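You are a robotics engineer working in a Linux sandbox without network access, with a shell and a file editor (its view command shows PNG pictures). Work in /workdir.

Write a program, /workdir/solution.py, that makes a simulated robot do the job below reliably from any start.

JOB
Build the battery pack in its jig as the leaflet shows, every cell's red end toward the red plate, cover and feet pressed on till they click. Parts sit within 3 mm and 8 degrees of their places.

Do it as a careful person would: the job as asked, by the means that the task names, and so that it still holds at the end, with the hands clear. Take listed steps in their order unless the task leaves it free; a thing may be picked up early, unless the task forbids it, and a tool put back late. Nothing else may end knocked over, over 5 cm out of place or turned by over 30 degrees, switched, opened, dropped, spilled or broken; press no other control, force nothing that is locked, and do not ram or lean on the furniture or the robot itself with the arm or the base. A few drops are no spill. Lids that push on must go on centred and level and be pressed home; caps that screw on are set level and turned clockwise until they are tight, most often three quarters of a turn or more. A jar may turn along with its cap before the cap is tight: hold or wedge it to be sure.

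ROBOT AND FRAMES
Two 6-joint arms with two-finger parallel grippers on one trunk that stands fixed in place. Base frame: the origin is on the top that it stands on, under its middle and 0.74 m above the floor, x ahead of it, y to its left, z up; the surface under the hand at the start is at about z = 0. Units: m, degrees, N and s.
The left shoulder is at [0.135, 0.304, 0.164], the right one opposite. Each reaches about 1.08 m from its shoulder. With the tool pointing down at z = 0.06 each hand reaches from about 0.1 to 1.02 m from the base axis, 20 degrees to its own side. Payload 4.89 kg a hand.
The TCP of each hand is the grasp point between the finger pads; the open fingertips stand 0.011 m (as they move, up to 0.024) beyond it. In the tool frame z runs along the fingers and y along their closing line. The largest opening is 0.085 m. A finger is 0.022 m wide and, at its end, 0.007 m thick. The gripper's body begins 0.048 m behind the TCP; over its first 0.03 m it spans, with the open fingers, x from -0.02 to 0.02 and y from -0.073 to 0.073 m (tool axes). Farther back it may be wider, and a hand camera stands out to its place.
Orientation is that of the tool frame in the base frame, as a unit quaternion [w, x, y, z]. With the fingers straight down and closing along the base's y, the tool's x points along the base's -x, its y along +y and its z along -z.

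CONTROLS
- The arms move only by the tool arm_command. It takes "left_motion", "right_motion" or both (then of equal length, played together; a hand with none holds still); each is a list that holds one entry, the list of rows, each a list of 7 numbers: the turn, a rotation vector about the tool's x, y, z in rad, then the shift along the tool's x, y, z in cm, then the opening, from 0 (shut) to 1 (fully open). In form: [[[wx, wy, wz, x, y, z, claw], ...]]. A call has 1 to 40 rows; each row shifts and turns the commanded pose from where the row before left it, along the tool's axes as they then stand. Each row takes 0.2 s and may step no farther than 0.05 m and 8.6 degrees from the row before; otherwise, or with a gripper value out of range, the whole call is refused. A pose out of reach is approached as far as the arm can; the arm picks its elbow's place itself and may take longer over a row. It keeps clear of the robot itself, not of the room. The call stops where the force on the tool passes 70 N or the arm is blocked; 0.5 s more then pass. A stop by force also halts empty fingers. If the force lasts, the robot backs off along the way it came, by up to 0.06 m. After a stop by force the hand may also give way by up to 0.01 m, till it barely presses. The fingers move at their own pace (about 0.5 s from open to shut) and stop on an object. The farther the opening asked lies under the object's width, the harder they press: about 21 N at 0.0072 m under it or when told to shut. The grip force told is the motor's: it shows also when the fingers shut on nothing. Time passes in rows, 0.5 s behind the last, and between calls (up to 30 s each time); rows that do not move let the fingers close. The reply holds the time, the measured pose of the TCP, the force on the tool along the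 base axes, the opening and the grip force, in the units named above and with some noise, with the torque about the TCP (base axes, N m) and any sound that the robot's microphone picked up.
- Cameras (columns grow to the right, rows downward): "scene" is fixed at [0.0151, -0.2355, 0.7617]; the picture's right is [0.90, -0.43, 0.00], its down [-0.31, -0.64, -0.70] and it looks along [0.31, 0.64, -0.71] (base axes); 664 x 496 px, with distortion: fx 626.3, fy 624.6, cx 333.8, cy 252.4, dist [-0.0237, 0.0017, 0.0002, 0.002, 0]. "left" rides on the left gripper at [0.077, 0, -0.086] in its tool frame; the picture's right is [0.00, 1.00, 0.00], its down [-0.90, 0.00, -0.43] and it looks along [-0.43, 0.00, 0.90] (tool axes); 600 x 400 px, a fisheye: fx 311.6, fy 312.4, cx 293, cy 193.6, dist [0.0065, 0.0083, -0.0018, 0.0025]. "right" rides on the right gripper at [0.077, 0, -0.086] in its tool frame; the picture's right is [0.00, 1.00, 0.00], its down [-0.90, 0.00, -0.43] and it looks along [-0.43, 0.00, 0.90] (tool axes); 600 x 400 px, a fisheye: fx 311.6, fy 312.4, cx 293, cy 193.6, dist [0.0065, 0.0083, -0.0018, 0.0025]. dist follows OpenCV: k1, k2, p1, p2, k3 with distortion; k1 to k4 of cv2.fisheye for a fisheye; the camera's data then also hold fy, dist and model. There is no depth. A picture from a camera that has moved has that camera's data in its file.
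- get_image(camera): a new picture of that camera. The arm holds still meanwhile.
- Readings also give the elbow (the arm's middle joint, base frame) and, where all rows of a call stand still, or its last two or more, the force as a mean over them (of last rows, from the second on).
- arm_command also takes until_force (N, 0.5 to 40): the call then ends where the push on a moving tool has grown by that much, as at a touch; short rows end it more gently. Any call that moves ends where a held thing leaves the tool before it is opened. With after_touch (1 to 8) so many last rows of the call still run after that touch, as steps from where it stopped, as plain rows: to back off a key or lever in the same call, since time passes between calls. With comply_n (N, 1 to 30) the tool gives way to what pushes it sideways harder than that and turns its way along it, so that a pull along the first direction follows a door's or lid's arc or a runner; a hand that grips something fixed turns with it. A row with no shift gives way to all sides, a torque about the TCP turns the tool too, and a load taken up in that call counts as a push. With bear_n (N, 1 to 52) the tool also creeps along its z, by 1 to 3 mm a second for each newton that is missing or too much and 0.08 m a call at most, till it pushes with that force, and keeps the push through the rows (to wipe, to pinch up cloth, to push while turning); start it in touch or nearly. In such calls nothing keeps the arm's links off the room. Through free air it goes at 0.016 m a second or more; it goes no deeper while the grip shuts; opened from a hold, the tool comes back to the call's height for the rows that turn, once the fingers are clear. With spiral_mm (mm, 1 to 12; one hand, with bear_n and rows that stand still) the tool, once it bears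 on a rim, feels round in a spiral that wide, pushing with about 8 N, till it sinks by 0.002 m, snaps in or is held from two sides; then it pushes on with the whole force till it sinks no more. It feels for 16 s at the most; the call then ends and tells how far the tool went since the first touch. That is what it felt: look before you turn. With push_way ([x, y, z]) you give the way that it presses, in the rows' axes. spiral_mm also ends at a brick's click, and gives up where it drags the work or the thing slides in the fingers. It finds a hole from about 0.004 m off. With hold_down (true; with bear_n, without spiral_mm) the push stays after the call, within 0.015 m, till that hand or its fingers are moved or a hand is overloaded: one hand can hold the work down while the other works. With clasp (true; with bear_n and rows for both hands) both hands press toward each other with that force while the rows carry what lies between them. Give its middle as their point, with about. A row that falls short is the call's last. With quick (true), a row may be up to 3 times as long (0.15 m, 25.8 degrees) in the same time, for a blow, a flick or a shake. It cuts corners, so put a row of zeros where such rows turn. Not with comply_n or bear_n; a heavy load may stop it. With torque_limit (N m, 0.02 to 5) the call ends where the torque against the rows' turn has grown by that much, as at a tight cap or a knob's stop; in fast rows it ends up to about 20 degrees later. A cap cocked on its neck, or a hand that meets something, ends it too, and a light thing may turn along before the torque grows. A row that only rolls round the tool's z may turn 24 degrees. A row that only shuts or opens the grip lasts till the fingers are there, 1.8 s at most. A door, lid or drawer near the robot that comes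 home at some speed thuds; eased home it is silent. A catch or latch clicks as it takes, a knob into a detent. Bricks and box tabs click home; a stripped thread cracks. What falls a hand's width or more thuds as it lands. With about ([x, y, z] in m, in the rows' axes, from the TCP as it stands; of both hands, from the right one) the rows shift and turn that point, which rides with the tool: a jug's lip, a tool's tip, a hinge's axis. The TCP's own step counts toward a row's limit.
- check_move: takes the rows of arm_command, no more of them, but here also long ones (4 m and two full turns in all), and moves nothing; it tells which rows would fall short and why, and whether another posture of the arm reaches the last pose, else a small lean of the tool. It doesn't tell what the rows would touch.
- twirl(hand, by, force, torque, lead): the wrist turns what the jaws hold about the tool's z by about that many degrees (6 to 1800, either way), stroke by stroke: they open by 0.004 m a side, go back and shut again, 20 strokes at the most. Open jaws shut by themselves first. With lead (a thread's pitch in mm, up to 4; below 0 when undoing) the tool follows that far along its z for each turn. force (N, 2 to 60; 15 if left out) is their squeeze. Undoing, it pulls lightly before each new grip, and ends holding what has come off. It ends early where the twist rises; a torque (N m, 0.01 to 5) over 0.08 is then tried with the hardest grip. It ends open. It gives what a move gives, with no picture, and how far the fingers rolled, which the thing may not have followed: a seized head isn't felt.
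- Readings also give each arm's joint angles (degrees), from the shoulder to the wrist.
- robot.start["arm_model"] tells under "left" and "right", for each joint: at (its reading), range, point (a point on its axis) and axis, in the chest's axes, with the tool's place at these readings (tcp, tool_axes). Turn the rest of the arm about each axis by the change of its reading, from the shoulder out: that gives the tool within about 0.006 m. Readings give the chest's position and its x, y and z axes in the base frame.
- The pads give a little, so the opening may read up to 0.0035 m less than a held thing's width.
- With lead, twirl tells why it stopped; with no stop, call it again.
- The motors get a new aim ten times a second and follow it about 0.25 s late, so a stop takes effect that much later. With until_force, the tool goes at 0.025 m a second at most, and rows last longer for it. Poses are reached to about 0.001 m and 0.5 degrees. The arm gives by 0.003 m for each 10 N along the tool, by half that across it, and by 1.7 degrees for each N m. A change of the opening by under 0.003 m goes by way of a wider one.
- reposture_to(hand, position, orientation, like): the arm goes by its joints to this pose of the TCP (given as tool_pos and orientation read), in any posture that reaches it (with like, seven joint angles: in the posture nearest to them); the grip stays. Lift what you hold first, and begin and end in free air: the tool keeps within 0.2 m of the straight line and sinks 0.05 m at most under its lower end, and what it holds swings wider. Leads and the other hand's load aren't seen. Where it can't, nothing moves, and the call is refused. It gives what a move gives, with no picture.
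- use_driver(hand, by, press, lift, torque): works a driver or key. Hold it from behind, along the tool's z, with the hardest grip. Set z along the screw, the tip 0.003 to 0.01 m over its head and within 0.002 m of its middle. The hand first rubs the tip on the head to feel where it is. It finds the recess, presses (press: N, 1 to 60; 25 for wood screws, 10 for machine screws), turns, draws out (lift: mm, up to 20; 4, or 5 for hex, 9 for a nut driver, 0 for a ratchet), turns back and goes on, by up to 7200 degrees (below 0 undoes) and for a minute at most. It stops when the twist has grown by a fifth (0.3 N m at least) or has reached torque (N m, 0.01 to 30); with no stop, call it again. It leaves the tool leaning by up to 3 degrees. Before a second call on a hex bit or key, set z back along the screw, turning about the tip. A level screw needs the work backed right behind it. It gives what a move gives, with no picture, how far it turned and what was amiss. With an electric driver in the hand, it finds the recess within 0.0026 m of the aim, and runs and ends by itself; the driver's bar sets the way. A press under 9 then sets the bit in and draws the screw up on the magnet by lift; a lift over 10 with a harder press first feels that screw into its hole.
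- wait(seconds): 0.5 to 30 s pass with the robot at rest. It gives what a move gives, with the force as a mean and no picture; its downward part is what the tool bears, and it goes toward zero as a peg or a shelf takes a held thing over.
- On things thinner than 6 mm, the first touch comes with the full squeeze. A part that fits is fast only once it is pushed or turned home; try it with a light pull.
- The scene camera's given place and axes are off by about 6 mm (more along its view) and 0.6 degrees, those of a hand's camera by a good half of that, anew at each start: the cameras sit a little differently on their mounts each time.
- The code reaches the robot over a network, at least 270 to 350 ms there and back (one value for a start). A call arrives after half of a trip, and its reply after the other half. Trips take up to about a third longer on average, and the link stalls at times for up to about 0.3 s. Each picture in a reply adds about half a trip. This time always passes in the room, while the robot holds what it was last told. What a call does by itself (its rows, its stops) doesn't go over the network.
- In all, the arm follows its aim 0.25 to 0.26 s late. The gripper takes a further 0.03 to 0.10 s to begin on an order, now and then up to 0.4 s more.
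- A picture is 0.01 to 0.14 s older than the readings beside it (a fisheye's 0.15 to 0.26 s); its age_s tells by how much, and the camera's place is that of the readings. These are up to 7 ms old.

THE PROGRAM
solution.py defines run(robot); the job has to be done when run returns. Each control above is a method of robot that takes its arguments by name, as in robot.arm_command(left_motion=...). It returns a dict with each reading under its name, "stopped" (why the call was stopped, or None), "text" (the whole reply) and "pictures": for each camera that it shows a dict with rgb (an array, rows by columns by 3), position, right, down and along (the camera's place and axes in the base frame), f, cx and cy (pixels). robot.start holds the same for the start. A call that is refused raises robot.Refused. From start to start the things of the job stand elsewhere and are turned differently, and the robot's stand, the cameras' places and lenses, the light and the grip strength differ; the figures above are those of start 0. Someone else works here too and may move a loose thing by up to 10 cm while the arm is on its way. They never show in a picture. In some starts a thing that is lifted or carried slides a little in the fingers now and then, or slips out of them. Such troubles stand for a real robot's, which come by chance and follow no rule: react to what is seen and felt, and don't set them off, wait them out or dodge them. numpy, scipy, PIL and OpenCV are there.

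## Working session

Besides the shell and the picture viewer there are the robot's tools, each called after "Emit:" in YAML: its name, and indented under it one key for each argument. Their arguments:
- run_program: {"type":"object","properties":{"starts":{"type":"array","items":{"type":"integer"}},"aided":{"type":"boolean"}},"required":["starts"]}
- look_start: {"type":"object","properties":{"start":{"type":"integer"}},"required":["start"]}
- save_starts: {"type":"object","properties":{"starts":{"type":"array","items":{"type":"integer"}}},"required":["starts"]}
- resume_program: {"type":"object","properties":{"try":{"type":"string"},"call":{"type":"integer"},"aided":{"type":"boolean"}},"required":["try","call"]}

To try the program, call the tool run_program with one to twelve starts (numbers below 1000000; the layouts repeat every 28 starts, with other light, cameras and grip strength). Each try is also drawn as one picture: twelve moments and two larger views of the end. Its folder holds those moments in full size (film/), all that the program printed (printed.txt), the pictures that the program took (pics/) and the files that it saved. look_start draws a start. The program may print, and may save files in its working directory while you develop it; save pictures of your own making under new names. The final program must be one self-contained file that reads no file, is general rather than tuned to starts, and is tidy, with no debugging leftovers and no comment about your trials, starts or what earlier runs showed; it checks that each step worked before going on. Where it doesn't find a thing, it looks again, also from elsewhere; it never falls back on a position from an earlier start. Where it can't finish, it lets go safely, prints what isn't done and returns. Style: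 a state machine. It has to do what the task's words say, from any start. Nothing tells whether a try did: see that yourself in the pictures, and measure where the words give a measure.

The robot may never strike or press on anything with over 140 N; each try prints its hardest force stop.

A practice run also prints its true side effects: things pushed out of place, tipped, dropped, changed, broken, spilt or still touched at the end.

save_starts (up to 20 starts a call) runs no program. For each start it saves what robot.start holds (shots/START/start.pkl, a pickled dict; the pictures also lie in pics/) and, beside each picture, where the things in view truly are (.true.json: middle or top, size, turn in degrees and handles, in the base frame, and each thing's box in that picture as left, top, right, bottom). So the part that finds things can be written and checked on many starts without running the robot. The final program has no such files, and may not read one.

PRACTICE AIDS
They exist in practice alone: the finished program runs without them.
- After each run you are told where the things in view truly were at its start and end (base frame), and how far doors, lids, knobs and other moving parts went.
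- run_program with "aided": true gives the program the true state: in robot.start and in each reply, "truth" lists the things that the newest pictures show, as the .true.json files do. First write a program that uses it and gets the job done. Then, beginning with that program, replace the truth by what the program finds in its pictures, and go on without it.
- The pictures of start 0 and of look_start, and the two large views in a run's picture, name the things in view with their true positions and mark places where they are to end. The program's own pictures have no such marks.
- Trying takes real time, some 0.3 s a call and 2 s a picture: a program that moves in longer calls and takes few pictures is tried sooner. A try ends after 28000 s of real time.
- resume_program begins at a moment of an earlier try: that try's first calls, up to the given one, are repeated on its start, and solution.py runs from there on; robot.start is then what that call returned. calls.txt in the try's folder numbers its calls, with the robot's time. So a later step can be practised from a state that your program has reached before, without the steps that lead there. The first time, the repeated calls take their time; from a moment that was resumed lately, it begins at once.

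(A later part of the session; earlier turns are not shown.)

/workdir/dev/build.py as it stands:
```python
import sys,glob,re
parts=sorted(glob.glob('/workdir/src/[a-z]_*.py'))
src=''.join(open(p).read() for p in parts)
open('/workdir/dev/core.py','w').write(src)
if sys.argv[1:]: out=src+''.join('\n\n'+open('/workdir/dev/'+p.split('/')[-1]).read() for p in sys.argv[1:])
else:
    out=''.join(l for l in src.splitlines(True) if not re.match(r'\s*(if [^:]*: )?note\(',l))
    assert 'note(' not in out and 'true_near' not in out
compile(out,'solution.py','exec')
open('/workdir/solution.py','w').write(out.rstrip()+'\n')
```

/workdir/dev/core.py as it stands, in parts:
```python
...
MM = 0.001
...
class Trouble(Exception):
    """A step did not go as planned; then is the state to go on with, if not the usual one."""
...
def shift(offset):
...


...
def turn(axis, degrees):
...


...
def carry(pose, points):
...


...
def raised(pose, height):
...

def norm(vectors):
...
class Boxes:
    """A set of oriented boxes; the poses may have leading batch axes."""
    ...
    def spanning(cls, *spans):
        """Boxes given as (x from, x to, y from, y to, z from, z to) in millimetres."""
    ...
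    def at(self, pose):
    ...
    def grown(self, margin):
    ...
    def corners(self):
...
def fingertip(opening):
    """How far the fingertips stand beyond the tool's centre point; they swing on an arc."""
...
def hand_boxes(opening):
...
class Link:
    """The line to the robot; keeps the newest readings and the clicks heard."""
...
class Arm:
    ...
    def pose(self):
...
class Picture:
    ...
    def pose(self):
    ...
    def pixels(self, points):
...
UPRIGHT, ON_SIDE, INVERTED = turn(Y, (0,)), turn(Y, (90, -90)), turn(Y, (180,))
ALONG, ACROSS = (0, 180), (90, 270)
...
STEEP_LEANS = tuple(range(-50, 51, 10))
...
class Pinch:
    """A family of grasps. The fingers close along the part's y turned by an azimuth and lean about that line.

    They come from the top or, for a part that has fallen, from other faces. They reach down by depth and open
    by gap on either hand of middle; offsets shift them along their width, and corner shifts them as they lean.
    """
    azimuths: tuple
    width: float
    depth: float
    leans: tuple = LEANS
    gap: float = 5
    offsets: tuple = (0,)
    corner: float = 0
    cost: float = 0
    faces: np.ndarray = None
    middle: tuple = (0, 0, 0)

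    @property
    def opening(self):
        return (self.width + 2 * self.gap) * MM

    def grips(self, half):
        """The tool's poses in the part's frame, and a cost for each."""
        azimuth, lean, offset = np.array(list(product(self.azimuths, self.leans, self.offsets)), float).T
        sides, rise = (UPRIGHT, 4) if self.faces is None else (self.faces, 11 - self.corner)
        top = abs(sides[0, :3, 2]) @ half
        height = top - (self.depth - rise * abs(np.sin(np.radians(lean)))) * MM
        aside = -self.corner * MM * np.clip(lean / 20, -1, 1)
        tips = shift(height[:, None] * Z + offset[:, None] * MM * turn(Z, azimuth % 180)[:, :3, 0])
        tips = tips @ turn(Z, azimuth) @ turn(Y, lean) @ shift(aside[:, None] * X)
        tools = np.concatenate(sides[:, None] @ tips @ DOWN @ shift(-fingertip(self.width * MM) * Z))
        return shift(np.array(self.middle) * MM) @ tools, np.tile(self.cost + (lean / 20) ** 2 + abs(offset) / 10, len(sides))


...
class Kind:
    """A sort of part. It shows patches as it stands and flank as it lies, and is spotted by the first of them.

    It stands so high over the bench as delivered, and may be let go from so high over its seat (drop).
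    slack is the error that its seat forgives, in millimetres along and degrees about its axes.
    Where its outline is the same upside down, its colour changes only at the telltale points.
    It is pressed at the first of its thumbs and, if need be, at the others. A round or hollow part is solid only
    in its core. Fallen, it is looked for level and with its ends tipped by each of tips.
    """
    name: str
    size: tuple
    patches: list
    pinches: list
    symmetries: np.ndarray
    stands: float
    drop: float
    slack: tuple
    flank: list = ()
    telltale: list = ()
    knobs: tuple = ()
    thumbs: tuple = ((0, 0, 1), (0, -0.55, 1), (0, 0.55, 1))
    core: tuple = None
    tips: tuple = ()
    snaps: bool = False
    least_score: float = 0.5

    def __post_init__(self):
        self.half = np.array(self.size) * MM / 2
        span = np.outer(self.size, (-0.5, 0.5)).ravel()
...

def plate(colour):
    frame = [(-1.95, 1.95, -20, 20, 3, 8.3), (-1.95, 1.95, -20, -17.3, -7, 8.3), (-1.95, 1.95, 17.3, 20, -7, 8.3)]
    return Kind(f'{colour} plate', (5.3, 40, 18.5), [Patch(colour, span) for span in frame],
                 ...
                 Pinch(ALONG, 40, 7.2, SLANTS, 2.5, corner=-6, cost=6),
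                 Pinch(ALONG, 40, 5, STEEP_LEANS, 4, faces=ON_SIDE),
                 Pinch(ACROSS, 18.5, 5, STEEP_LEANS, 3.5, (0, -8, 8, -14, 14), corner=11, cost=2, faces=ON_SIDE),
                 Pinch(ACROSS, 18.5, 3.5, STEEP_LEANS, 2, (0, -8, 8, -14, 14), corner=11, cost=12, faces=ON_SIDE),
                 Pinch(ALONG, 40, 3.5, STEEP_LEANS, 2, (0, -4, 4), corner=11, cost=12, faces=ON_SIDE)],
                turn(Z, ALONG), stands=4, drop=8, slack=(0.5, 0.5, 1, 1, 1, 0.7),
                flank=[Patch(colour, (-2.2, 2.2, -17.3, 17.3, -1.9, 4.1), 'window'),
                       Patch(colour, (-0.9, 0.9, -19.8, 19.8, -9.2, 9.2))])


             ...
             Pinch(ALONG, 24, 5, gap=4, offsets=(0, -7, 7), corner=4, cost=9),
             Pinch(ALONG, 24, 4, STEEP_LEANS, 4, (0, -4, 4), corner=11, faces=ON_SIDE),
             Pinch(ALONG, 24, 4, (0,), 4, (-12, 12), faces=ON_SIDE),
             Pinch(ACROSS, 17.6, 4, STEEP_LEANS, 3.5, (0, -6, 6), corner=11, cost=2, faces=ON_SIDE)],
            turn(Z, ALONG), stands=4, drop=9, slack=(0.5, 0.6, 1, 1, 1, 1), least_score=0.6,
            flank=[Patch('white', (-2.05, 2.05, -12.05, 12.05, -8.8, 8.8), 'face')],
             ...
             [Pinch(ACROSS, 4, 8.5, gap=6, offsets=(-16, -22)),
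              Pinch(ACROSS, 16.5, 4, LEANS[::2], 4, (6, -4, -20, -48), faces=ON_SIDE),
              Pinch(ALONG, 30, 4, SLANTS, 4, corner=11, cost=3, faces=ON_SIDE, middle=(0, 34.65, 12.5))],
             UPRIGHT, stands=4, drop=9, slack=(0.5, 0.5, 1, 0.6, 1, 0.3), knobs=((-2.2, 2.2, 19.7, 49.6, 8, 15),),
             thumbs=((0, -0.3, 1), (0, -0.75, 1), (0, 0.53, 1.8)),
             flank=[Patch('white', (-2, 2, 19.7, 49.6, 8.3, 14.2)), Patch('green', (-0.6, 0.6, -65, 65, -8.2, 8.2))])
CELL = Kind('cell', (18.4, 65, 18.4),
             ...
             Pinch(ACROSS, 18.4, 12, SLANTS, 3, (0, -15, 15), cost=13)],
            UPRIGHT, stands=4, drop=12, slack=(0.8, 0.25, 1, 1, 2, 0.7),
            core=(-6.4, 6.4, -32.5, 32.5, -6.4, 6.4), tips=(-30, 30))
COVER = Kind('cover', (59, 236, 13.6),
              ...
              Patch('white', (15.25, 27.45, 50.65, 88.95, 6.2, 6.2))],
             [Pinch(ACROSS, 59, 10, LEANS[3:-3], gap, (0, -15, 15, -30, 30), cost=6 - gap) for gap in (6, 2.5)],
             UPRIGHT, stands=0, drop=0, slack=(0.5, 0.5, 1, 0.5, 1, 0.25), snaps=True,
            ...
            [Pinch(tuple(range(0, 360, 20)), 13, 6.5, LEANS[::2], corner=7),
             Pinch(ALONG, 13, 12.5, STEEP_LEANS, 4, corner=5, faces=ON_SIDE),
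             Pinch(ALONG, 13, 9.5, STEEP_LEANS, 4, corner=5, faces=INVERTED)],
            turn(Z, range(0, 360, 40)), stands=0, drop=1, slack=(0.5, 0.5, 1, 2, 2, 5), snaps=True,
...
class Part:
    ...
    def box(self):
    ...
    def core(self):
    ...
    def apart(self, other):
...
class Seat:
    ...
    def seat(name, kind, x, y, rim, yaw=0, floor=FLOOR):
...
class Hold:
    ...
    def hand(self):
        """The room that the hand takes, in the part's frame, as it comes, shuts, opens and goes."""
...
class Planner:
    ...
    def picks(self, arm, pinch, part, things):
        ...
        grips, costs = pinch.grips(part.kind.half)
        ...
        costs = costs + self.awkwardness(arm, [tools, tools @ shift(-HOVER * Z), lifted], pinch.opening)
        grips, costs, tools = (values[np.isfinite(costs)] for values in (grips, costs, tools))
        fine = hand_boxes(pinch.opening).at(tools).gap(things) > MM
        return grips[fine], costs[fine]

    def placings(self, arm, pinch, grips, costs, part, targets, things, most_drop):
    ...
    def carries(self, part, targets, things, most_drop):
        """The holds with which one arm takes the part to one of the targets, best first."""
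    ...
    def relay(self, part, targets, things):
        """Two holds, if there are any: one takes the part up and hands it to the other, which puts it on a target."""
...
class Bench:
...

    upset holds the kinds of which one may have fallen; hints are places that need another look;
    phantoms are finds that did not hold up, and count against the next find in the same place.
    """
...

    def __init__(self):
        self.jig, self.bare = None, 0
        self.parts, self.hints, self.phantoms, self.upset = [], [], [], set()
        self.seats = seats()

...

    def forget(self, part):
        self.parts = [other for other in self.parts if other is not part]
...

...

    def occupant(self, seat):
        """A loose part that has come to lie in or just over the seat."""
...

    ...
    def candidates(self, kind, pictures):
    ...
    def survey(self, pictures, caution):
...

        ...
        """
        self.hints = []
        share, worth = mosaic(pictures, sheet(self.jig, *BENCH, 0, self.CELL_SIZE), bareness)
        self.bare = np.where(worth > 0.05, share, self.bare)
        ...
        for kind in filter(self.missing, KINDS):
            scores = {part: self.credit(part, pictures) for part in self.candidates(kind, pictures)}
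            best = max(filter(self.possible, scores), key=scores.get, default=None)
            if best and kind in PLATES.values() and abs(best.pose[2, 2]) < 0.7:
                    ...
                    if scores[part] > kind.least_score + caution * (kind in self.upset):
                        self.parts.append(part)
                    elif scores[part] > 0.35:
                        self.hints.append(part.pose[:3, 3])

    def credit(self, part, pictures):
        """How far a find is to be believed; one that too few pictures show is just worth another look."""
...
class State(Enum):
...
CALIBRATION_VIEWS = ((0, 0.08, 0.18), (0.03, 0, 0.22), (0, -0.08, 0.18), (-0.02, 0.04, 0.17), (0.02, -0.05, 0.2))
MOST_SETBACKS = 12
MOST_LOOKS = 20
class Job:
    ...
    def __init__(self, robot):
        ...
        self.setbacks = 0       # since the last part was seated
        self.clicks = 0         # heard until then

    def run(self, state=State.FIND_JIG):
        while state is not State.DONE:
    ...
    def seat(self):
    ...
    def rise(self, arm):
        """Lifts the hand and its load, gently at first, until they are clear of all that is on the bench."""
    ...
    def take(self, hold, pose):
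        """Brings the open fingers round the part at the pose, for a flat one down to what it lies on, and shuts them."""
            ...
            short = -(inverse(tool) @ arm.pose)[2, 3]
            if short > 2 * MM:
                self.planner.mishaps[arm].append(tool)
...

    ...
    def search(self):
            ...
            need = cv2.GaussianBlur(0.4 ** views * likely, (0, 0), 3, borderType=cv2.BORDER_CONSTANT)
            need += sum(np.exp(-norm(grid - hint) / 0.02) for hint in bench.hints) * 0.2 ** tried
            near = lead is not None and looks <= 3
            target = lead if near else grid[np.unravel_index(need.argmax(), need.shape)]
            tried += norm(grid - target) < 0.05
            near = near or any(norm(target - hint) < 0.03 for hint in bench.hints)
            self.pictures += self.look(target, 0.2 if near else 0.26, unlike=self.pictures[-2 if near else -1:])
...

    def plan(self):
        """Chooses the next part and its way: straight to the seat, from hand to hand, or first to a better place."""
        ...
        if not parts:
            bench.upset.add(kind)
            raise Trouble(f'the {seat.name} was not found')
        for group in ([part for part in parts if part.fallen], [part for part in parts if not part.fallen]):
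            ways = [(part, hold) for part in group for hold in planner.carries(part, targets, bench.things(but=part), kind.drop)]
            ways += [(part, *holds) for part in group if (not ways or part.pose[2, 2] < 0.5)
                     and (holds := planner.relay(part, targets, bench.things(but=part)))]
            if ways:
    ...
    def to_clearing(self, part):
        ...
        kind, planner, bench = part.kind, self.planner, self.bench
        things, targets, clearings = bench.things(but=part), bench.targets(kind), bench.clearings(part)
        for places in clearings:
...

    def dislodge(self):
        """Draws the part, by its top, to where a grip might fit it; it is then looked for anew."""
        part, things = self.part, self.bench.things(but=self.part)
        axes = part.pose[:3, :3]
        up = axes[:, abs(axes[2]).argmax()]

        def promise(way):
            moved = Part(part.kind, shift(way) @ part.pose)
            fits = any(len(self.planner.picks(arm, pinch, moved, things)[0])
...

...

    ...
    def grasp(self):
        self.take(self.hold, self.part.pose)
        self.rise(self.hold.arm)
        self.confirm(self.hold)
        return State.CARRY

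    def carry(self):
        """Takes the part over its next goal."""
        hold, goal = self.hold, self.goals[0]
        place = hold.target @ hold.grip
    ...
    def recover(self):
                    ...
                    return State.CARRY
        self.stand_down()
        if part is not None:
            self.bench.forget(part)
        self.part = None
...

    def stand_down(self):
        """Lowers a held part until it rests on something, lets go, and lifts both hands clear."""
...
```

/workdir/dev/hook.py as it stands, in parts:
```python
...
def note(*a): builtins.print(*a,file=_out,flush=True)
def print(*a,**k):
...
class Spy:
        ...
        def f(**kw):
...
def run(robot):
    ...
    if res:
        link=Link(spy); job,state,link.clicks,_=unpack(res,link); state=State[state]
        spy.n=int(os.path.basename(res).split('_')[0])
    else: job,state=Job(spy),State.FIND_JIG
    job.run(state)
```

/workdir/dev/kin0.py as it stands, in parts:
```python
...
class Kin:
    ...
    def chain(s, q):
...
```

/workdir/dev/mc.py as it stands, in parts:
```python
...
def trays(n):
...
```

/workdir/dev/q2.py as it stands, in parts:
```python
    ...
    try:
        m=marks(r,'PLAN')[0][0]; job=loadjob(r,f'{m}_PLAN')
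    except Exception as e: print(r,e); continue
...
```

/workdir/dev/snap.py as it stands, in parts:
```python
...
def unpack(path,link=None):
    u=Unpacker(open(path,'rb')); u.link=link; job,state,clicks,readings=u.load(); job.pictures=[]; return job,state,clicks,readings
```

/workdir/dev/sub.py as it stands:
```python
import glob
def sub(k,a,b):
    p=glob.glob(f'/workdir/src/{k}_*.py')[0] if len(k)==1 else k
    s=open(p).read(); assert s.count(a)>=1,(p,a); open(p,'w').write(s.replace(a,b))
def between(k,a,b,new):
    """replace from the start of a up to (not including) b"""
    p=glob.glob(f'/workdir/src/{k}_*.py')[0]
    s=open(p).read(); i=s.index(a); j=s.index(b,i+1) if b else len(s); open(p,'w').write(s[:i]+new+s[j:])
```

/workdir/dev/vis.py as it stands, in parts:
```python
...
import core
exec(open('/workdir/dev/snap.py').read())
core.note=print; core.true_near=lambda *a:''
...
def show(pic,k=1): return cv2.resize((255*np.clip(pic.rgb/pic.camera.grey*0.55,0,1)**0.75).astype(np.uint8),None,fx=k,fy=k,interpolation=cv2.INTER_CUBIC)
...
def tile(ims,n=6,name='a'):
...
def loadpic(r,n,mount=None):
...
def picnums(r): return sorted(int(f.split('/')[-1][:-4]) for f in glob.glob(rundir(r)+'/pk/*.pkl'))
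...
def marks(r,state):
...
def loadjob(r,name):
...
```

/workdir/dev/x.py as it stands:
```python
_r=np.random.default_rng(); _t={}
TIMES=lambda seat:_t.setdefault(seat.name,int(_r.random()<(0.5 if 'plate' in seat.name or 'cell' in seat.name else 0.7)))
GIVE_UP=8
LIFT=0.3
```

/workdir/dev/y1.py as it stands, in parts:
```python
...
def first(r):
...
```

```bash
cd /workdir/dev; cat > e.py <<'EOF'
from sub import *
# Pinch.spare
sub('d',"""    by gap on either hand of middle; offsets shift them along their width, and corner shifts them as they lean.
""","""    by gap on either hand of middle; offsets shift them along their width, and corner shifts them as they lean.
    They still hold the part if they stop short by spare.
""")
sub('d',"""    middle: tuple = (0, 0, 0)

""","""    middle: tuple = (0, 0, 0)
    spare: int = 0

""")
sub('d',"""        return shift(np.array(self.middle) * MM) @ tools, np.tile(self.cost + (lean / 20) ** 2 + abs(offset) / 10, len(sides))
""","""        costs = self.cost + (lean / 20) ** 2 + abs(offset) / 10
        return shift(np.array(self.middle) * MM) @ tools, np.tile(costs, len(sides))
""")
sub('d',"""    It stands so high over the bench as delivered, and may be let go from so high over its seat (drop).
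""","""    As delivered it stands so high over the bench, in a berth: a piece of tray with two rails.
    It may be let go from so high over its seat (drop).
""")
sub('d',"""    knobs: tuple = ()
""","""    knobs: tuple = ()
    berth: tuple = ()
""")
sub('d',"""def plate(colour):
""","""def berth(width, length, rail_from, rail_to, rail_length, rail_height):
    rails = [(side * rail_from, side * rail_to, -rail_length / 2, rail_length / 2, 0, rail_height) for side in (-1, 1)]
    return [Boxes.spanning(span) for span in [(-width / 2, width / 2, -length / 2, length / 2, 0, 3), *rails]]


RACK = berth(40, 64, 2.5, 5, 44, 9)


def plate(colour):
""")
sub('d',"""                 Pinch(ALONG, 40, 5, STEEP_LEANS, 4, faces=ON_SIDE),
                 Pinch(ACROSS, 18.5, 5, STEEP_LEANS, 3.5, (0, -8, 8, -14, 14), corner=11, cost=2, faces=ON_SIDE),
                 Pinch(ACROSS, 18.5, 3.5, STEEP_LEANS, 2, (0, -8, 8, -14, 14), corner=11, cost=12, faces=ON_SIDE),
                 Pinch(ALONG, 40, 3.5, STEEP_LEANS, 2, (0, -4, 4), corner=11, cost=12, faces=ON_SIDE)],
                turn(Z, ALONG), stands=4, drop=8, slack=(0.5, 0.5, 1, 1, 1, 0.7),
""","""                 Pinch(ALONG, 40, 5, STEEP_LEANS, 4, faces=ON_SIDE, spare=2),
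                 *(Pinch(ACROSS, 18.5, 5, STEEP_LEANS, gap, (0, -8, 8, -14, 14), 11, cost, ON_SIDE, spare=2)
                   for gap, cost in ((3.5, 2), (2, 8))),
                 Pinch(ALONG, 40, 5, STEEP_LEANS, 2, (0, -4, 4), corner=11, cost=8, faces=ON_SIDE, spare=2)],
                turn(Z, ALONG), stands=4, drop=8, slack=(0.5, 0.5, 1, 1, 1, 0.7), berth=RACK,
""")
sub('d',"""(0, -4, 4), corner=11, faces=ON_SIDE),
             Pinch(ALONG, 24, 4, (0,), 4, (-12, 12), faces=ON_SIDE),
             Pinch(ACROSS, 17.6, 4, STEEP_LEANS, 3.5, (0, -6, 6), corner=11, cost=2, faces=ON_SIDE)],
            turn(Z, ALONG), stands=4, drop=9, slack=(0.5, 0.6, 1, 1, 1, 1), least_score=0.6,""","""(0, -4, 4), corner=11, faces=ON_SIDE, spare=1),
             Pinch(ALONG, 24, 4, (0,), 4, (-12, 12), faces=ON_SIDE, spare=1),
             Pinch(ACROSS, 17.6, 4, STEEP_LEANS, 3.5, (0, -6, 6), corner=11, cost=2, faces=ON_SIDE, spare=1)],
            turn(Z, ALONG), stands=4, drop=9, slack=(0.5, 0.6, 1, 1, 1, 1), berth=RACK, least_score=0.6,""")
sub('d',"(6, -4, -20, -48), faces=ON_SIDE),","(6, -4, -20, -48), faces=ON_SIDE, spare=1),")
sub('d',"""             thumbs=((0, -0.3, 1), (0, -0.75, 1), (0, 0.53, 1.8)),
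""","""             berth=berth(20, 236, 2, 4.5, 110, 9), thumbs=((0, -0.3, 1), (0, -0.75, 1), (0, 0.53, 1.8)),
""")
sub('d',"""slack=(0.8, 0.25, 1, 1, 2, 0.7),
""","""slack=(0.8, 0.25, 1, 1, 2, 0.7), berth=berth(40, 76, 6.5, 8.5, 54, 6),
""")
sub('d',"cost=6 - gap) for gap in (6, 2.5)],","cost=6 - gap, spare=5) for gap in (6, 2.5)],")
sub('d',"""corner=5, faces=ON_SIDE),
             Pinch(ALONG, 13, 9.5, STEEP_LEANS, 4, corner=5, faces=INVERTED)],""","""corner=5, faces=ON_SIDE, spare=4),
             Pinch(ACROSS, 11, 7, STEEP_LEANS, 3, (0, -6, 6), corner=5, cost=4, faces=ON_SIDE, spare=3),
             Pinch(tuple(range(0, 360, 45)), 13, 9.5, STEEP_LEANS, 4, corner=5, faces=INVERTED, spare=4)],""")
# picks
sub('e',"""        grips, costs, tools = (values[np.isfinite(costs)] for values in (grips, costs, tools))
        fine = hand_boxes(pinch.opening).at(tools).gap(things) > MM
        return grips[fine], costs[fine]
""","""        grips, costs, hand = grips[np.isfinite(costs)], costs[np.isfinite(costs)], hand_boxes(pinch.opening)
        blocked = hand.at(part.pose @ grips).gap(things) < MM
        for _ in range(pinch.spare * part.fallen):
            grips[blocked], costs[blocked] = grips[blocked] @ shift(-MM * Z), costs[blocked] + 2
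            blocked[blocked] = hand.at(part.pose @ grips[blocked]).gap(things) < MM
        return grips[~blocked], costs[~blocked]
""")
# bench
sub('f',"""    upset holds the kinds of which one may have fallen; hints are places that need another look;
""","""    upset holds the kinds of which one may have fallen; hints are finds that need another look;
""")
sub('f',"""        self.parts, self.hints, self.phantoms, self.upset = [], [], [], set()
""","""        self.parts, self.trays, self.hints, self.phantoms, self.upset = [], [], [], [], set()
""")
sub('f',"""    def occupant(self, seat):""","""    def obstacles(self, part):
        \"\"\"The things round the part and, if it has fallen, the trays and rails that it lies on or near.\"\"\"
        near = [box for box in self.trays if part.fallen and -2.5 * MM < box.gap(part.core) < 0.06]
        return sum(near, self.things(but=part))

    def occupant(self, seat):""")
sub('f',"""        self.hints = []
        share,""","""        hints, self.hints = self.hints, []
        share,""")
sub('f',"""            scores = {part: self.credit(part, pictures) for part in self.candidates(kind, pictures)}
""","""            finds = chain((hint for hint in hints if hint.kind is kind), self.candidates(kind, pictures))
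            scores = {part: self.credit(part, pictures) for part in finds}
""")
sub('f',"""                        self.parts.append(part)
                    elif scores[part] > 0.35:
                        self.hints.append(part.pose[:3, 3])
""","""                        self.add(part)
                    elif scores[part] > 0.35 and all(part.apart(hint) > 3 * MM for hint in self.hints):
                        self.hints.append(part)
""")
sub('f',"""    def forget(self, part):""","""    def add(self, part):
        self.parts.append(part)
        if part.kind not in self.upset:
            self.trays += [box.at(raised(part.pose, -part.pose[2, 3])) for box in part.kind.berth]

    def forget(self, part):""")
# job
sub('g',"""            need += sum(np.exp(-norm(grid - hint) / 0.02) for hint in bench.hints) * 0.2 ** tried
""","""            hints = [hint.pose[:3, 3] for hint in bench.hints]
            need += sum(np.exp(-norm(grid - hint) / 0.02) for hint in hints) * 0.2 ** tried
""")
sub('g',"near or any(norm(target - hint) < 0.03 for hint in bench.hints)","near or any(norm(target - hint) < 0.03 for hint in hints)")
sub('g',"if short > 2 * MM:","if short > max(2, hold.pinch.spare + 0.5) * MM:")
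sub('g',"planner.carries(part, targets, bench.things(but=part), kind.drop)]","planner.carries(part, targets, bench.obstacles(part), kind.drop)]")
sub('g',"planner.relay(part, targets, bench.things(but=part)))]","planner.relay(part, targets, bench.obstacles(part)))]")
sub('g',"things, targets, clearings = bench.things(but=part),","things, targets, clearings = bench.obstacles(part),")
sub('g',"""        part, things = self.part, self.bench.things(but=self.part)
        axes""","""        self.stand_down()
        part, things = self.part, self.bench.obstacles(self.part)
        axes""")
sub('g',"moved = Part(part.kind, shift(way) @ part.pose)","moved = Part(part.kind, shift(way) @ part.pose, part.fallen)")
sub('g',"""            bench.upset.add(kind)
            raise""","""            bench.upset.add(kind)
            self.setbacks += MOST_SETBACKS // 5
            raise""")
sub('g',"MOST_SETBACKS = 12","MOST_SETBACKS = 20")
sub('g',"""        self.take(self.hold, self.part.pose)
        self.rise(self.hold.arm)
""","""        try:
            self.take(self.hold, self.part.pose)
        except Trouble as trouble:
            self.fumbles += self.part.fallen
            raise Trouble(trouble, then=State.DISLODGE if self.fumbles % 4 == 3 else None)
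        self.fumbles = 0
        self.rise(self.hold.arm)
""")
sub('g',"""        self.clicks = 0         # heard until then
""","""        self.clicks = 0         # heard until then
        self.fumbles = 0        # failed grasps, in a row, at a fallen part
""")
sub('/workdir/dev/snap.py',"job.pictures=[];","job.pictures=[]; job.__dict__.setdefault('fumbles',0); job.bench.__dict__.setdefault('trays',[]);")
EOF
python3 e.py; cd ..; python3 dev/build.py snap.py hook.py; cat dev/vis.py dev/mc.py
```

```text
import sys,pickle,glob,json,time; sys.path.insert(0,'/workdir/dev')
from core import *
import core
exec(open('/workdir/dev/snap.py').read())
core.note=print; core.true_near=lambda *a:''
def save(name, rgb): cv2.imwrite(f'/workdir/view/{name}.png', np.ascontiguousarray(rgb[..., ::-1]))
def show(pic,k=1): return cv2.resize((255*np.clip(pic.rgb/pic.camera.grey*0.55,0,1)**0.75).astype(np.uint8),None,fx=k,fy=k,interpolation=cv2.INTER_CUBIC)
def draw(im,pic,kind,pose,k=1,col=(255,0,255)):
    for p in kind.figure(pose,pic.eye):
        for u in pic.pixels(p.outline(pose,pic.eye)[0]): cv2.circle(im,tuple(np.int32((u+0.5)*k)),1 if k>2 else 0,col,-1)
def crop(pic,kind,poses,size=300,txt=''):
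    c=pic.pixels(poses[0][:3,3]); r=max(kind.half.max()*1.25,0.016)/pic.pixel_size(poses[0][:3,3]); k=size/2/r
    M=np.array([[k,0,size/2-k*c[0]],[0,k,size/2-k*c[1]]]); im=cv2.warpAffine(show(pic),M,(size,size),flags=cv2.INTER_CUBIC)
    for pose,col in zip(poses,[(255,0,255),(0,255,0),(255,255,0)]):
        for p in kind.figure(pose,pic.eye):
            for u in pic.pixels(p.outline(pose,pic.eye)[0]): cv2.circle(im,tuple(np.int32(np.rint(M@[*u,1]))),1,col,-1)
    cv2.putText(im,txt,(2,14),0,0.45,(255,255,0)); return im
def tile(ims,n=6,name='a'):
    ims=list(ims); ims+=[ims[0]*0]*(-len(ims)%n); save(name,np.vstack([np.hstack(ims[i:i+n]) for i in range(0,len(ims),n)]))
def yaw(T): return np.degrees(np.arctan2(T[1,0],T[0,0]))
def pose_of(st,h):
    T=shift(st[h+'_tool_pos']); T[:3,:3]=Rotation.from_quat(np.roll(st[h+'_orientation'],-1)).as_matrix(); return T
np.set_printoptions(suppress=True, linewidth=200)
def rundir(r):
    a,_,b=str(r).partition('_'); return glob.glob(f'/workdir/runs/{int(a):03d}_start{b or "*"}')[0]
def loadpic(r,n,mount=None):
    d=pickle.load(open(f'{rundir(r)}/pk/{n}.pkl','rb')); d['data']['rgb']=cv2.imdecode(d['data']['rgb'],1)
    c=Camera(d['data']); c.grey=d['grey']; c.stand=d.get('stand',np.eye(4)); c.mount=d['mount'] if mount is None else mount
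    p=Picture(d['data'],c,hand_boxes(d['width']).at(d['pose'])); p.tool=d['pose']; p.truth=d['truth']; p.side=d['side']; p.n=n; p.width=d['width']; return p
def picnums(r): return sorted(int(f.split('/')[-1][:-4]) for f in glob.glob(rundir(r)+'/pk/*.pkl'))
def zoom(p,pt,r=0.028,size=300,txt=''):
    c=p.pixels(np.array(pt)); k=size/2/(r/p.pixel_size(np.array(pt)))
    M=np.array([[k,0,size/2-k*c[0]],[0,k,size/2-k*c[1]]]); im=cv2.warpAffine(show(p),M,(size,size),flags=cv2.INTER_CUBIC); cv2.putText(im,txt,(2,14),0,0.45,(255,255,0)); return im
def marks(r,state):
    return [(int(l.split()[1]),' '.join(l.split()[3:])) for l in open(rundir(r)+'/log.txt') if l.startswith('==') and l.split()[2]==state]

def loadjob(r,name):
    class L: pass
    l=L(); job,state,l.clicks,l.readings=unpack(f'{rundir(r)}/snap/{name}.pkl',l); return job
from fake import *
import collections
core.note=lambda *a:None
def trays(n):
    out=[]
    for p in world(n)[1]:
        if p.kind.stands:
            a,b={CELL:(20,38),BOARD:(22,70)}.get(p.kind,(21,30))
            out.append(Boxes.spanning((-a,a,-b,b,0,4)).at(raised(p.pose,-p.pose[2,3])))
    return sum(out[1:],out[0])
def scene(n,i,rng):
    job=Job(FakeRobot(n)); J,parts=world(n); job.planner.furnish(J); b=job.bench; b.jig=J; b.parts=parts
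    T=trays(n); pts=sheet(J,*BENCH,0.002,b.CELL_SIZE); b.bare=(T.distance(pts)>0)*1.0
    for seat in b.seats[:i]: b.fill(seat,b.loose(seat.kind)[rng.integers(len(b.loose(seat.kind)))])
    seat=b.seats[i]; k=seat.kind; part=b.loose(k)[rng.integers(len(b.loose(k)))]
    goal=J@seat.pose; u=0 if rng.random()<0.5 else rng.random()
    things=b.things(but=part)+T
    for _ in range(300):
        way=difference(goal,part.pose); p=nudge(part.pose,way*u*(1,1,0,0,0,1))
        p=nudge(p,[*rng.normal(size=2)*0.015,0,0,0,rng.normal()*0.35])
        rest=UPRIGHT[0] if k in (CELL,COVER) else ON_SIDE[rng.integers(2)] if k is not FOOT else [UPRIGHT[0],ON_SIDE[0],INVERTED[0]][rng.integers(3)]
        p=p@rest; p=raised(p,-k.underside(p))
        hs=np.arange(60,-1,-1)*MM; free=k.box.at(raised(p,hs)).gap(things)>-0.2*MM
        h=hs[np.argmin(free)-1] if not free.all() else 0
        p=raised(p,h)
        # stable if supported on both sides of the middle along both level axes
        g=np.array(list(product(np.linspace(-1,1,9),repeat=3)))*k.half; w=carry(p,g); low=w[:,2]<w[:,2].min()+1e-4
        s=things.distance(w[low]-1.3*MM*Z)<1.0*MM*(h>0) if h>0 else np.ones(low.sum(),bool)
        if s.sum()>=3 and cv2.pointPolygonTest(cv2.convexHull(np.float32(w[low][s,:2]*1000)),tuple(np.float32(p[:2,3]*1000).tolist()),True)>0: break
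    else: return None
    part.pose=p; part.fallen=True; seat.presses=2
    return job,part,u,h
if __name__=='__main__':
    seed=int(sys.argv[1]); which=eval(sys.argv[2]); t00=time.time()
    for s in range(seed,seed+int(sys.argv[3])):
        rng=np.random.default_rng(s); n=int(rng.integers(28)); i=int(rng.choice(which)); r=scene(n,i,rng)
        if not r: continue
        job,part,u,h=r; t0=time.time()
        try:
            st=job.plan(); res=('direct' if job.goals==[job.seat] else 'relay' if len(job.goals)==2 else 'down')+('' if job.part is part else ' OTHER')+f' p{job.part.kind.pinches.index(job.hold.pinch)} c{job.hold.cost:.0f}' if st is State.APPROACH else st.name
        except Trouble as t: res='NONE'
        print(s,'L',n,job.seat.name,'u%.1f h%.0f'%(u,h*1000),(carry(inverse(job.bench.jig),part.pose[:3,3])*1000).round()[:2],res,'%.0fs'%(time.time()-t0),flush=True)
```

```bash
cd /workdir/dev; cat > e.py <<'EOF'
from sub import *
sub('g',"""            self.fumbles += self.part.fallen
            raise Trouble(trouble, then=State.DISLODGE if self.fumbles % 4 == 3 else None)
""","""            self.fumbles += 1
            raise Trouble(trouble, then=State.DISLODGE if self.part.fallen and self.fumbles % 3 == 0 else None)
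""")
sub('g',"# failed grasps, in a row, at a fallen part","# failed grasps in a row")
sub('/workdir/dev/mc.py',"    T=trays(n);","    b.trays=[box.at(raised(p.pose,-p.pose[2,3])) for p in parts for box in p.kind.berth]; T=sum(b.trays[1:],b.trays[0]).grown(np.array([0,0,MM]));")
EOF
python3 e.py; cd ..; python3 dev/build.py snap.py hook.py; cd dev
cat > q6.py <<'EOF'
from vis import *
core.note=lambda *a:None
def withtrays(r,name):
    job=loadjob(r,name); first=loadjob(r,f'{marks(r,"PLAN")[0][0]}_PLAN')
    job.bench.trays=[box.at(raised(p.pose,-p.pose[2,3])) for p in first.bench.parts for box in p.kind.berth]; return job
ims=[]
for r,n in (('035_5',619),('035_16',611),('035_12',129),('035_27',633)):
    m=[k for k,s in marks(r,'PLAN') if k<n][-1]; job=withtrays(r,f'{m}_PLAN'); job.seat.presses=2; t0=time.time()
    for a in job.planner.mishaps: job.planner.mishaps[a]=[]
    try:
        st=job.plan(); h=job.hold; T=job.part.pose@h.grip; o=h.pinch.opening
        tips=carry(T,[(x,s*(o/2+0.0035),fingertip(o)) for s in (-1,1) for x in (-0.011,0.011)])
        print(r,st.name,job.part.kind.name,h.arm.side,job.part.kind.pinches.index(h.pinch),round(h.cost),[type(g).__name__ for g in job.goals],(tips*1000).round().tolist(),'%.0fs'%(time.time()-t0))
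    except Trouble as t: print(r,t)
    p=loadpic(r,[k for k in picnums(r) if k<m][-2]); im=show(p,2)
    for box in job.bench.trays:
        c=box.corners()[1::2][[0,1,3,2]]+MM*Z; e=np.concatenate([np.linspace(a,b,40) for a,b in zip(c,np.roll(c,1,0))])
        for u in p.pixels(e): cv2.circle(im,tuple(np.int32((u+.5)*2)),0,(255,0,255),-1)
    c=np.int32(p.pixels([x for x in job.bench.parts if x.fallen][0].pose[:3,3])*2).clip((350,250),(850,550)); ims.append(im[c[1]-250:c[1]+250,c[0]-350:c[0]+350])
tile(ims,2)
EOF
python3 q6.py
```

```text
035_5 APPROACH foot left 2 4 ['NoneType'] [[313.0, 350.0, 6.0], [311.0, 372.0, 6.0], [337.0, 351.0, 6.0], [335.0, 373.0, 6.0]] 10s
035_16 APPROACH foot left 2 4 ['NoneType'] [[350.0, 617.0, 9.0], [329.0, 625.0, 9.0], [358.0, 639.0, 11.0], [338.0, 647.0, 11.0]] 6s
035_12 APPROACH cell left 0 0 ['NoneType'] [[379.0, 425.0, 20.0], [382.0, 403.0, 18.0], [297.0, 414.0, 20.0], [300.0, 392.0, 18.0]] 5s
035_27 APPROACH cover right 1 14 ['Seat'] [[312.0, 219.0, 6.0], [312.0, 197.0, 6.0], [249.0, 217.0, 39.0], [249.0, 195.0, 39.0]] 1s
```

View /workdir/view/a.png

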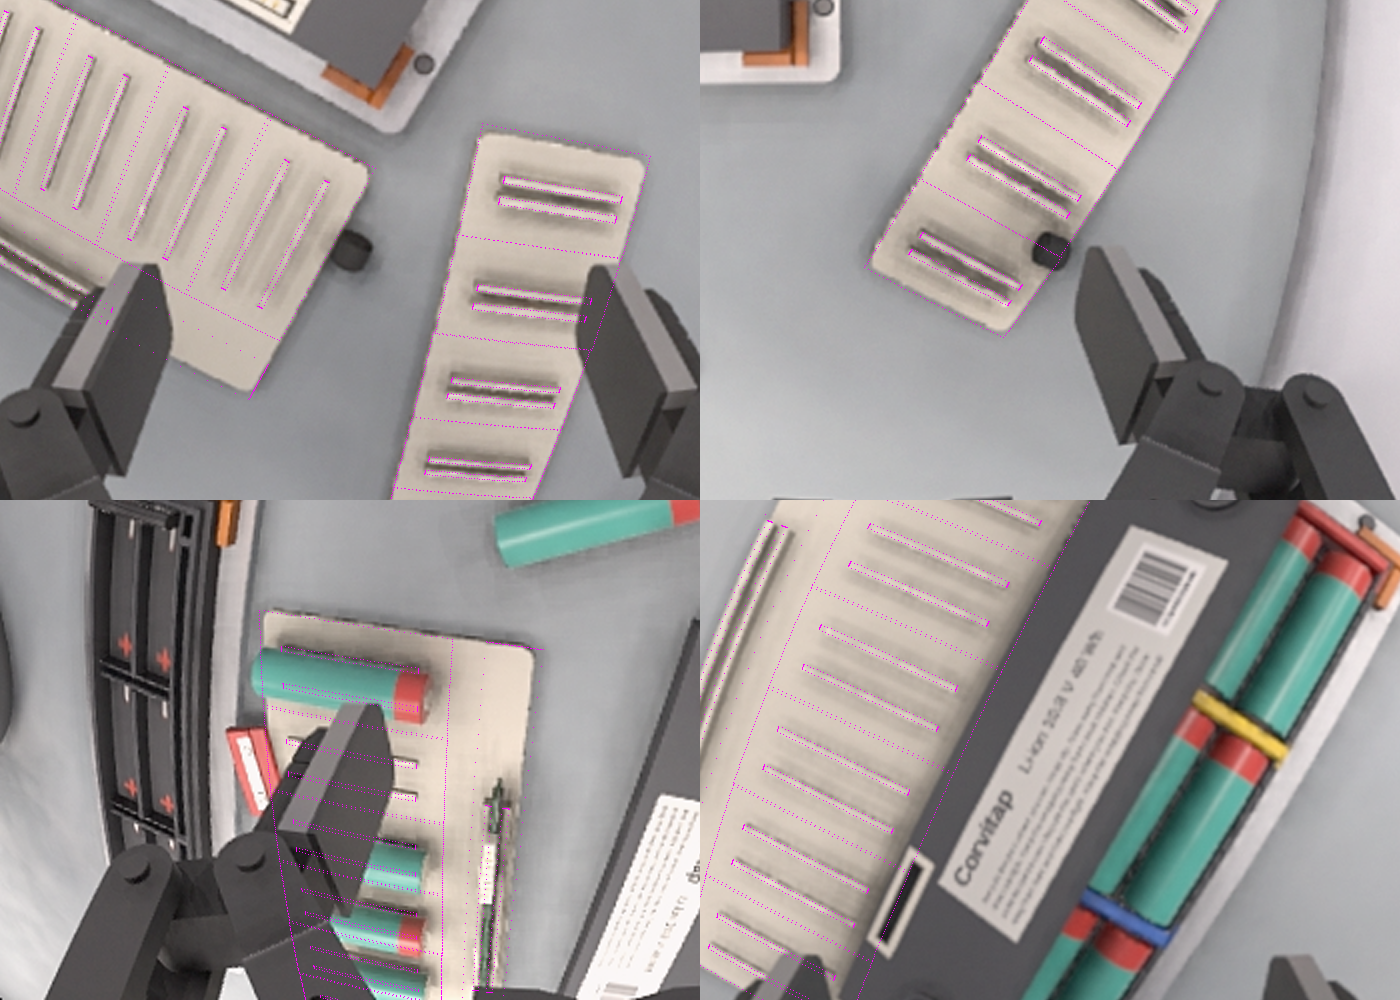

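```bash
cd /workdir/dev; (timeout 280 python3 mc.py 1000 '[0,1,2,3,5]' 40 > mc1.txt 2>&1 &); timeout 280 python3 mc.py 2000 '[4,6,8,10,12,13,14]' 60 > mc2.txt 2>&1; sleep 2; cat mc1.txt mc2.txt
```

```text
1000 L 5 yellow plate u0.5 h23 [104. 110.] relay p3 c0 3s
1001 L 25 blue plate u0.0 h10 [ 17. 249.] relay p3 c5 3s
1002 L 16 red plate u0.0 h10 [ -3. 225.] relay p3 c0 2s
1003 L 8 black plate u0.0 h4 [-16. 204.] down OTHER p0 c9 7s
1004 L 20 black plate u0.0 h10 [ 37. 238.] down p3 c0 6s
1005 L 12 black plate u0.3 h0 [ 54. 171.] down p4 c2 9s
1006 L 14 red plate u0.3 h0 [-36. 158.] relay p6 c11 3s
1007 L 1 black plate u0.6 h0 [ 45. 148.] relay p3 c3 3s
1008 L 9 black plate u0.2 h0 [102. 185.] relay p3 c0 3s
1009 L 20 black plate u0.0 h10 [ 30. 240.] down p3 c9 4s
1010 L 19 black plate u0.9 h21 [-18. 109.] relay p3 c1 3s
1011 L 8 red plate u0.2 h6 [-20. 151.] relay p3 c13 4s
1012 L 20 red plate u0.2 h0 [ -5. 192.] down p4 c4 5s
1013 L 4 blue plate u0.0 h10 [ 25. 217.] relay p3 c3 3s
1014 L 16 yellow plate u0.9 h19 [-2. -9.] down p4 c4 9s
1015 L 15 red plate u0.6 h19 [ 1. 19.] direct p3 c21 6s
1016 L 17 red plate u0.0 h4 [ 71. 232.] relay p6 c11 3s
1017 L 27 fuse u1.0 h6 [ 41. -76.] down p3 c2 8s
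1018 L 24 yellow plate u0.0 h4 [ 73. 258.] down OTHER p0 c1 6s
1019 L 9 red plate u0.0 h10 [ 59. 235.] relay p3 c4 3s
1020 L 23 yellow plate u0.0 h10 [126. 209.] relay p3 c0 3s
1021 L 4 red plate u0.0 h4 [ 82. 163.] relay p6 c9 4s
1022 L 24 black plate u0.6 h0 [  3. 155.] down p2 c24 6s
1023 L 7 red plate u0.9 h19 [  0. -97.] relay p3 c4 4s
1024 L 15 red plate u0.0 h10 [ -1. 260.] relay p3 c1 3s
1025 L 20 fuse u0.2 h0 [ 98. 167.] down p5 c2 9s
1026 L 17 black plate u0.2 h4 [ 77. 221.] relay p6 c11 3s
1027 L 17 black plate u0.6 h0 [ 14. 149.] relay p6 c15 3s
1028 L 16 fuse u0.0 h0 [151. 191.] down p3 c0 9s
1029 L 15 fuse u0.0 h4 [ 61. 264.] down p3 c6 7s
1030 L 10 red plate u0.0 h4 [ 79. 230.] relay p3 c4 3s
2000 L 6 cover u0.3 h10 [159.   6.] direct p0 c0 0s
2001 L 0 back cell 3 u0.4 h7 [ 68. -20.] direct p0 c4 0s
2002 L 23 foot 2 u0.2 h10 [185. 208.] down p1 c13 5s
2003 L 22 back cell 3 u1.0 h27 [ 11. -48.] direct p0 c3 0s
2004 L 19 cover u0.1 h0 [244.   2.] direct p1 c14 0s
2005 L 8 foot 1 u0.0 h0 [168. 284.] direct p0 c2 0s
2006 L 4 foot 2 u0.0 h0 [273. 244.] NONE 3s
2007 L 11 foot 1 u0.0 h0 [121. 298.] down p1 c13 5s
2008 L 18 foot 2 u0.0 h0 [255. 151.] down p1 c14 6s
2009 L 25 back cell 1 u0.4 h23 [84. 16.] direct p0 c3 0s
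2010 L 21 back cell 1 u0.0 h23 [105. -39.] direct p0 c3 0s
2011 L 19 foot 1 u0.4 h0 [135. 199.] down p1 c13 5s
2012 L 24 back cell 1 u0.0 h7 [ 90. -34.] direct p0 c3 0s
2013 L 13 back cell 1 u0.0 h7 [120. -39.] direct p0 c4 0s
2014 L 10 foot 2 u1.0 h30 [  1. -97.] direct p0 c0 1s
2015 L 22 front cell 2 u0.0 h7 [ 99. -90.] direct p0 c4 0s
2016 L 5 foot 2 u0.9 h30 [ -9. -81.] down p1 c13 6s
2017 L 11 foot 2 u0.0 h0 [138. 303.] direct p0 c6 0s
2018 L 8 front cell 2 u0.0 h7 [ 94. -44.] direct p0 c3 0s
2019 L 8 back cell 1 u0.0 h7 [72. -9.] direct p0 c3 0s
2020 L 1 front cell 2 u0.0 h7 [95. 41.] direct p0 c3 0s
2021 L 21 foot 1 u0.0 h0 [220. 138.] down p3 c12 11s
2022 L 19 back cell 1 u0.1 h7 [ 65. -23.] direct p3 c19 2s
2023 L 13 board u0.0 h10 [164. -36.] relay p1 c1 2s
2024 L 6 cover u0.1 h0 [212. -21.] direct p0 c0 0s
2025 L 12 foot 2 u0.1 h0 [170. 186.] down p1 c0 8s
2026 L 23 back cell 1 u0.0 h7 [82. 98.] direct p0 c3 0s
2027 L 17 board u0.0 h10 [174. -43.] relay p1 c1 2s
2028 L 15 back cell 3 u0.8 h23 [42. -9.] direct p0 c4 0s
2029 L 7 foot 1 u0.3 h4 [153. 256.] direct OTHER p0 c1 4s
2030 L 1 back cell 3 u0.0 h7 [85. 20.] direct p0 c2 0s
2031 L 16 back cell 3 u0.5 h23 [  56. -101.] direct p0 c4 0s
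2032 L 10 front cell 2 u0.0 h7 [ 63. -41.] direct p3 c15 2s
2033 L 25 board u0.6 h23 [104.  12.] relay p1 c1 2s
2034 L 12 board u0.8 h23 [68. 26.] relay p1 c1 1s
2035 L 8 back cell 1 u0.1 h23 [100.  64.] direct p0 c3 0s
2036 L 5 foot 2 u0.0 h0 [223. 243.] down p1 c10 6s
2037 L 23 foot 2 u0.1 h0 [231. 265.] down p3 c12 10s
2038 L 26 cover u0.5 h11 [145.  10.] direct p0 c0 0s
2039 L 24 cover u0.0 h0 [233. -42.] direct p0 c5 1s
2040 L 17 cover u0.6 h7 [96. -8.] direct p0 c0 0s
2041 L 14 cover u0.8 h27 [ 8. -8.] direct p0 c0 0s
2042 L 19 front cell 2 u0.0 h7 [ 91. 120.] direct p0 c3 0s
2043 L 11 foot 1 u0.0 h0 [145. 242.] down p1 c13 5s
2044 L 12 front cell 2 u0.7 h27 [ 19. -59.] direct p0 c5 0s
2045 L 0 foot 2 u0.1 h0 [226.  63.] down p1 c0 15s
2046 L 7 back cell 3 u1.0 h27 [  3. -73.] direct p0 c2 0s
2047 L 9 front cell 2 u0.0 h7 [114.  57.] direct p0 c3 0s
2048 L 25 foot 1 u0.1 h0 [215. 235.] direct p0 c2 0s
2049 L 2 back cell 3 u0.0 h7 [103. -38.] direct p0 c2 1s
2050 L 10 foot 1 u0.0 h0 [249. 187.] direct p0 c2 1s
2051 L 14 front cell 2 u0.5 h27 [ 20. -36.] direct p0 c2 0s
2052 L 6 back cell 3 u0.0 h7 [ 92. -60.] direct p0 c2 0s
2053 L 0 foot 1 u0.0 h0 [156. 328.] direct OTHER p0 c2 4s
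2054 L 19 front cell 2 u0.0 h7 [ 67. -72.] direct p3 c15 3s
2055 L 3 foot 1 u0.3 h0 [195. 208.] direct OTHER p0 c3 5s
2056 L 14 foot 1 u0.0 h0 [122. 300.] down p3 c13 7s
2057 L 18 foot 2 u0.8 h30 [ 23. -56.] down p3 c11 8s
2058 L 15 cover u0.0 h0 [244.   6.] relay p0 c7 1s
2059 L 11 back cell 1 u0.0 h7 [81. 89.] direct p0 c4 0s
```

```bash
cd /workdir/dev; cat > e.py <<'EOF'
from sub import *
sub('/workdir/dev/hook.py',"""        spy.n=int(""","""        if not job.bench.trays:
            d=os.path.dirname(res); f=min((f for f in os.listdir(d) if 'PLAN' in f),key=lambda f:int(f.split('_')[0]))
            job.bench.trays=[box.at(raised(p.pose,-p.pose[2,3])) for p in unpack(d+'/'+f,link)[0].bench.parts for box in p.kind.berth]
        spy.n=int(""")
EOF
python3 e.py; cp x.py x_stress.py; for s in 5 16 12 27 2; do echo $s $(grep "^==" /workdir/runs/035_start$s/log.txt | grep -A3 "RECOVER" | grep "PLAN\|RECOVER" | awk '{print $2"_"$3"_"$4}' | tail -n 30| head -30); done; grep -n "DROP\|SEATED" /workdir/runs/035_start2/out.txt | cut -c1-80 | tail -5;  tail -5 /workdir/runs/035_start2/out.txt | cut -c1-200
```

```text
5 64_RECOVER_black 74_PLAN_black 217_RECOVER_board 239_PLAN_board 271_RECOVER_board 282_PLAN_board 541_RECOVER_cover 551_PLAN_cover 603_RECOVER_foot 613_PLAN_foot 621_RECOVER_foot 632_PLAN_foot 639_RECOVER_foot 656_PLAN_foot 663_RECOVER_foot 677_PLAN_foot 685_RECOVER_foot 702_PLAN_foot 708_RECOVER_foot 725_PLAN_foot 733_RECOVER_foot 748_PLAN_foot 754_RECOVER_foot 756_RECOVER_foot 756_RECOVER_foot 756_RECOVER_foot
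16 183_RECOVER_board 193_PLAN_board 311_RECOVER_back 321_PLAN_back 415_RECOVER_front 425_PLAN_front 597_RECOVER_foot 607_PLAN_foot 613_RECOVER_foot 624_PLAN_foot 630_RECOVER_foot 641_PLAN_foot 647_RECOVER_foot 658_PLAN_foot 664_RECOVER_foot 675_PLAN_foot 681_RECOVER_foot 693_PLAN_foot 699_RECOVER_foot 710_PLAN_foot 716_RECOVER_foot 718_RECOVER_foot 718_RECOVER_foot 718_RECOVER_foot
12 92_RECOVER_red 102_PLAN_red 131_RECOVER_red 143_PLAN_red 149_RECOVER_red 160_PLAN_red 166_RECOVER_red 178_PLAN_red 184_RECOVER_red 196_PLAN_red 233_RECOVER_red 234_RECOVER_red 234_RECOVER_red 234_RECOVER_red
27 95_RECOVER_red 105_PLAN_red 151_RECOVER_yellow 161_PLAN_yellow 202_RECOVER_blue 212_PLAN_blue 251_RECOVER_board 264_PLAN_board 319_RECOVER_fuse 332_PLAN_fuse 434_RECOVER_back 444_PLAN_back 589_RECOVER_cover 614_PLAN_cover 620_RECOVER_cover 629_PLAN_cover 635_RECOVER_cover 646_PLAN_cover 653_RECOVER_cover 665_PLAN_cover 673_RECOVER_cover 684_PLAN_cover 690_RECOVER_cover 702_PLAN_cover 708_RECOVER_cover 720_PLAN_cover 726_RECOVER_cover 728_RECOVER_cover 728_RECOVER_cover 728_RECOVER_cover
2 56_RECOVER_black 66_PLAN_black 123_RECOVER_red 133_PLAN_red 141_RECOVER_red 152_PLAN_red 158_RECOVER_red 169_PLAN_red 180_RECOVER_red 191_PLAN_red 277_RECOVER_blue 287_PLAN_blue 354_RECOVER_board 373_PLAN_board 425_RECOVER_fuse 486_PLAN_fuse 486_RECOVER_fuse 513_PLAN_fuse 545_RECOVER_fuse 556_PLAN_fuse 640_RECOVER_back 650_PLAN_back 736_RECOVER_back 746_PLAN_back 905_RECOVER_foot 915_PLAN_foot 948_RECOVER_foot 957_PLAN_foot
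233:SEATED front cell 3 [('teal lit', [1, 1, 0], 7, -90.0)]
240:SEATED cover [('pack cov', [0, 0, 2], 0, -90.0)]
243:DROP GRASP 7 8 [0.415 0.342 0.075]
254:SEATED foot 1 [('pack foo', [0, 0, 1], 0, -30.0)]
276:SEATED foot 2 [('pack foo', [0, 0, 1], 0, -102.0)]
  w 0.0128 in hand [ -0.4  -0.   -0.7   0.  -20.5  -0. ] 0.45 0.99 0.98 jig 0 [0. 0.] [('pack foo', [0, 0, 1], 1, -102.0)]
  feel 0.0 [ 0.1 -0.5 -0.6] clicks 3
   push -0.2 clicks 3
SEATED foot 2 [('pack foo', [0, 0, 1], 0, -102.0)]
!! The battery pack is built.
```

```bash
cd /workdir/dev; cat > e.py <<'EOF'
from sub import *
sub('/workdir/dev/hook.py',"""        link=Link(spy); job""","""        link=Link(spy)
        if isinstance(res,list):
            res=[f'/workdir/runs/{r}.pkl' for r in res]; R=[unpack(r,link)[3] for r in res]
            res=res[int(np.argmin([sum(norm(np.array(r[k])-robot.start[k]) for k in ('left_tool_pos','right_tool_pos')) for r in R]))]; note(res)
        job""")
EOF
python3 e.py; cat > x.py <<'EOF'
RESUME=['035_start5/snap/613_PLAN','035_start16/snap/607_PLAN','035_start12/snap/102_PLAN','035_start27/snap/629_PLAN']
EOF
cd ..; python3 dev/build.py snap.py hook.py x.py
```

```text
(no output)
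```

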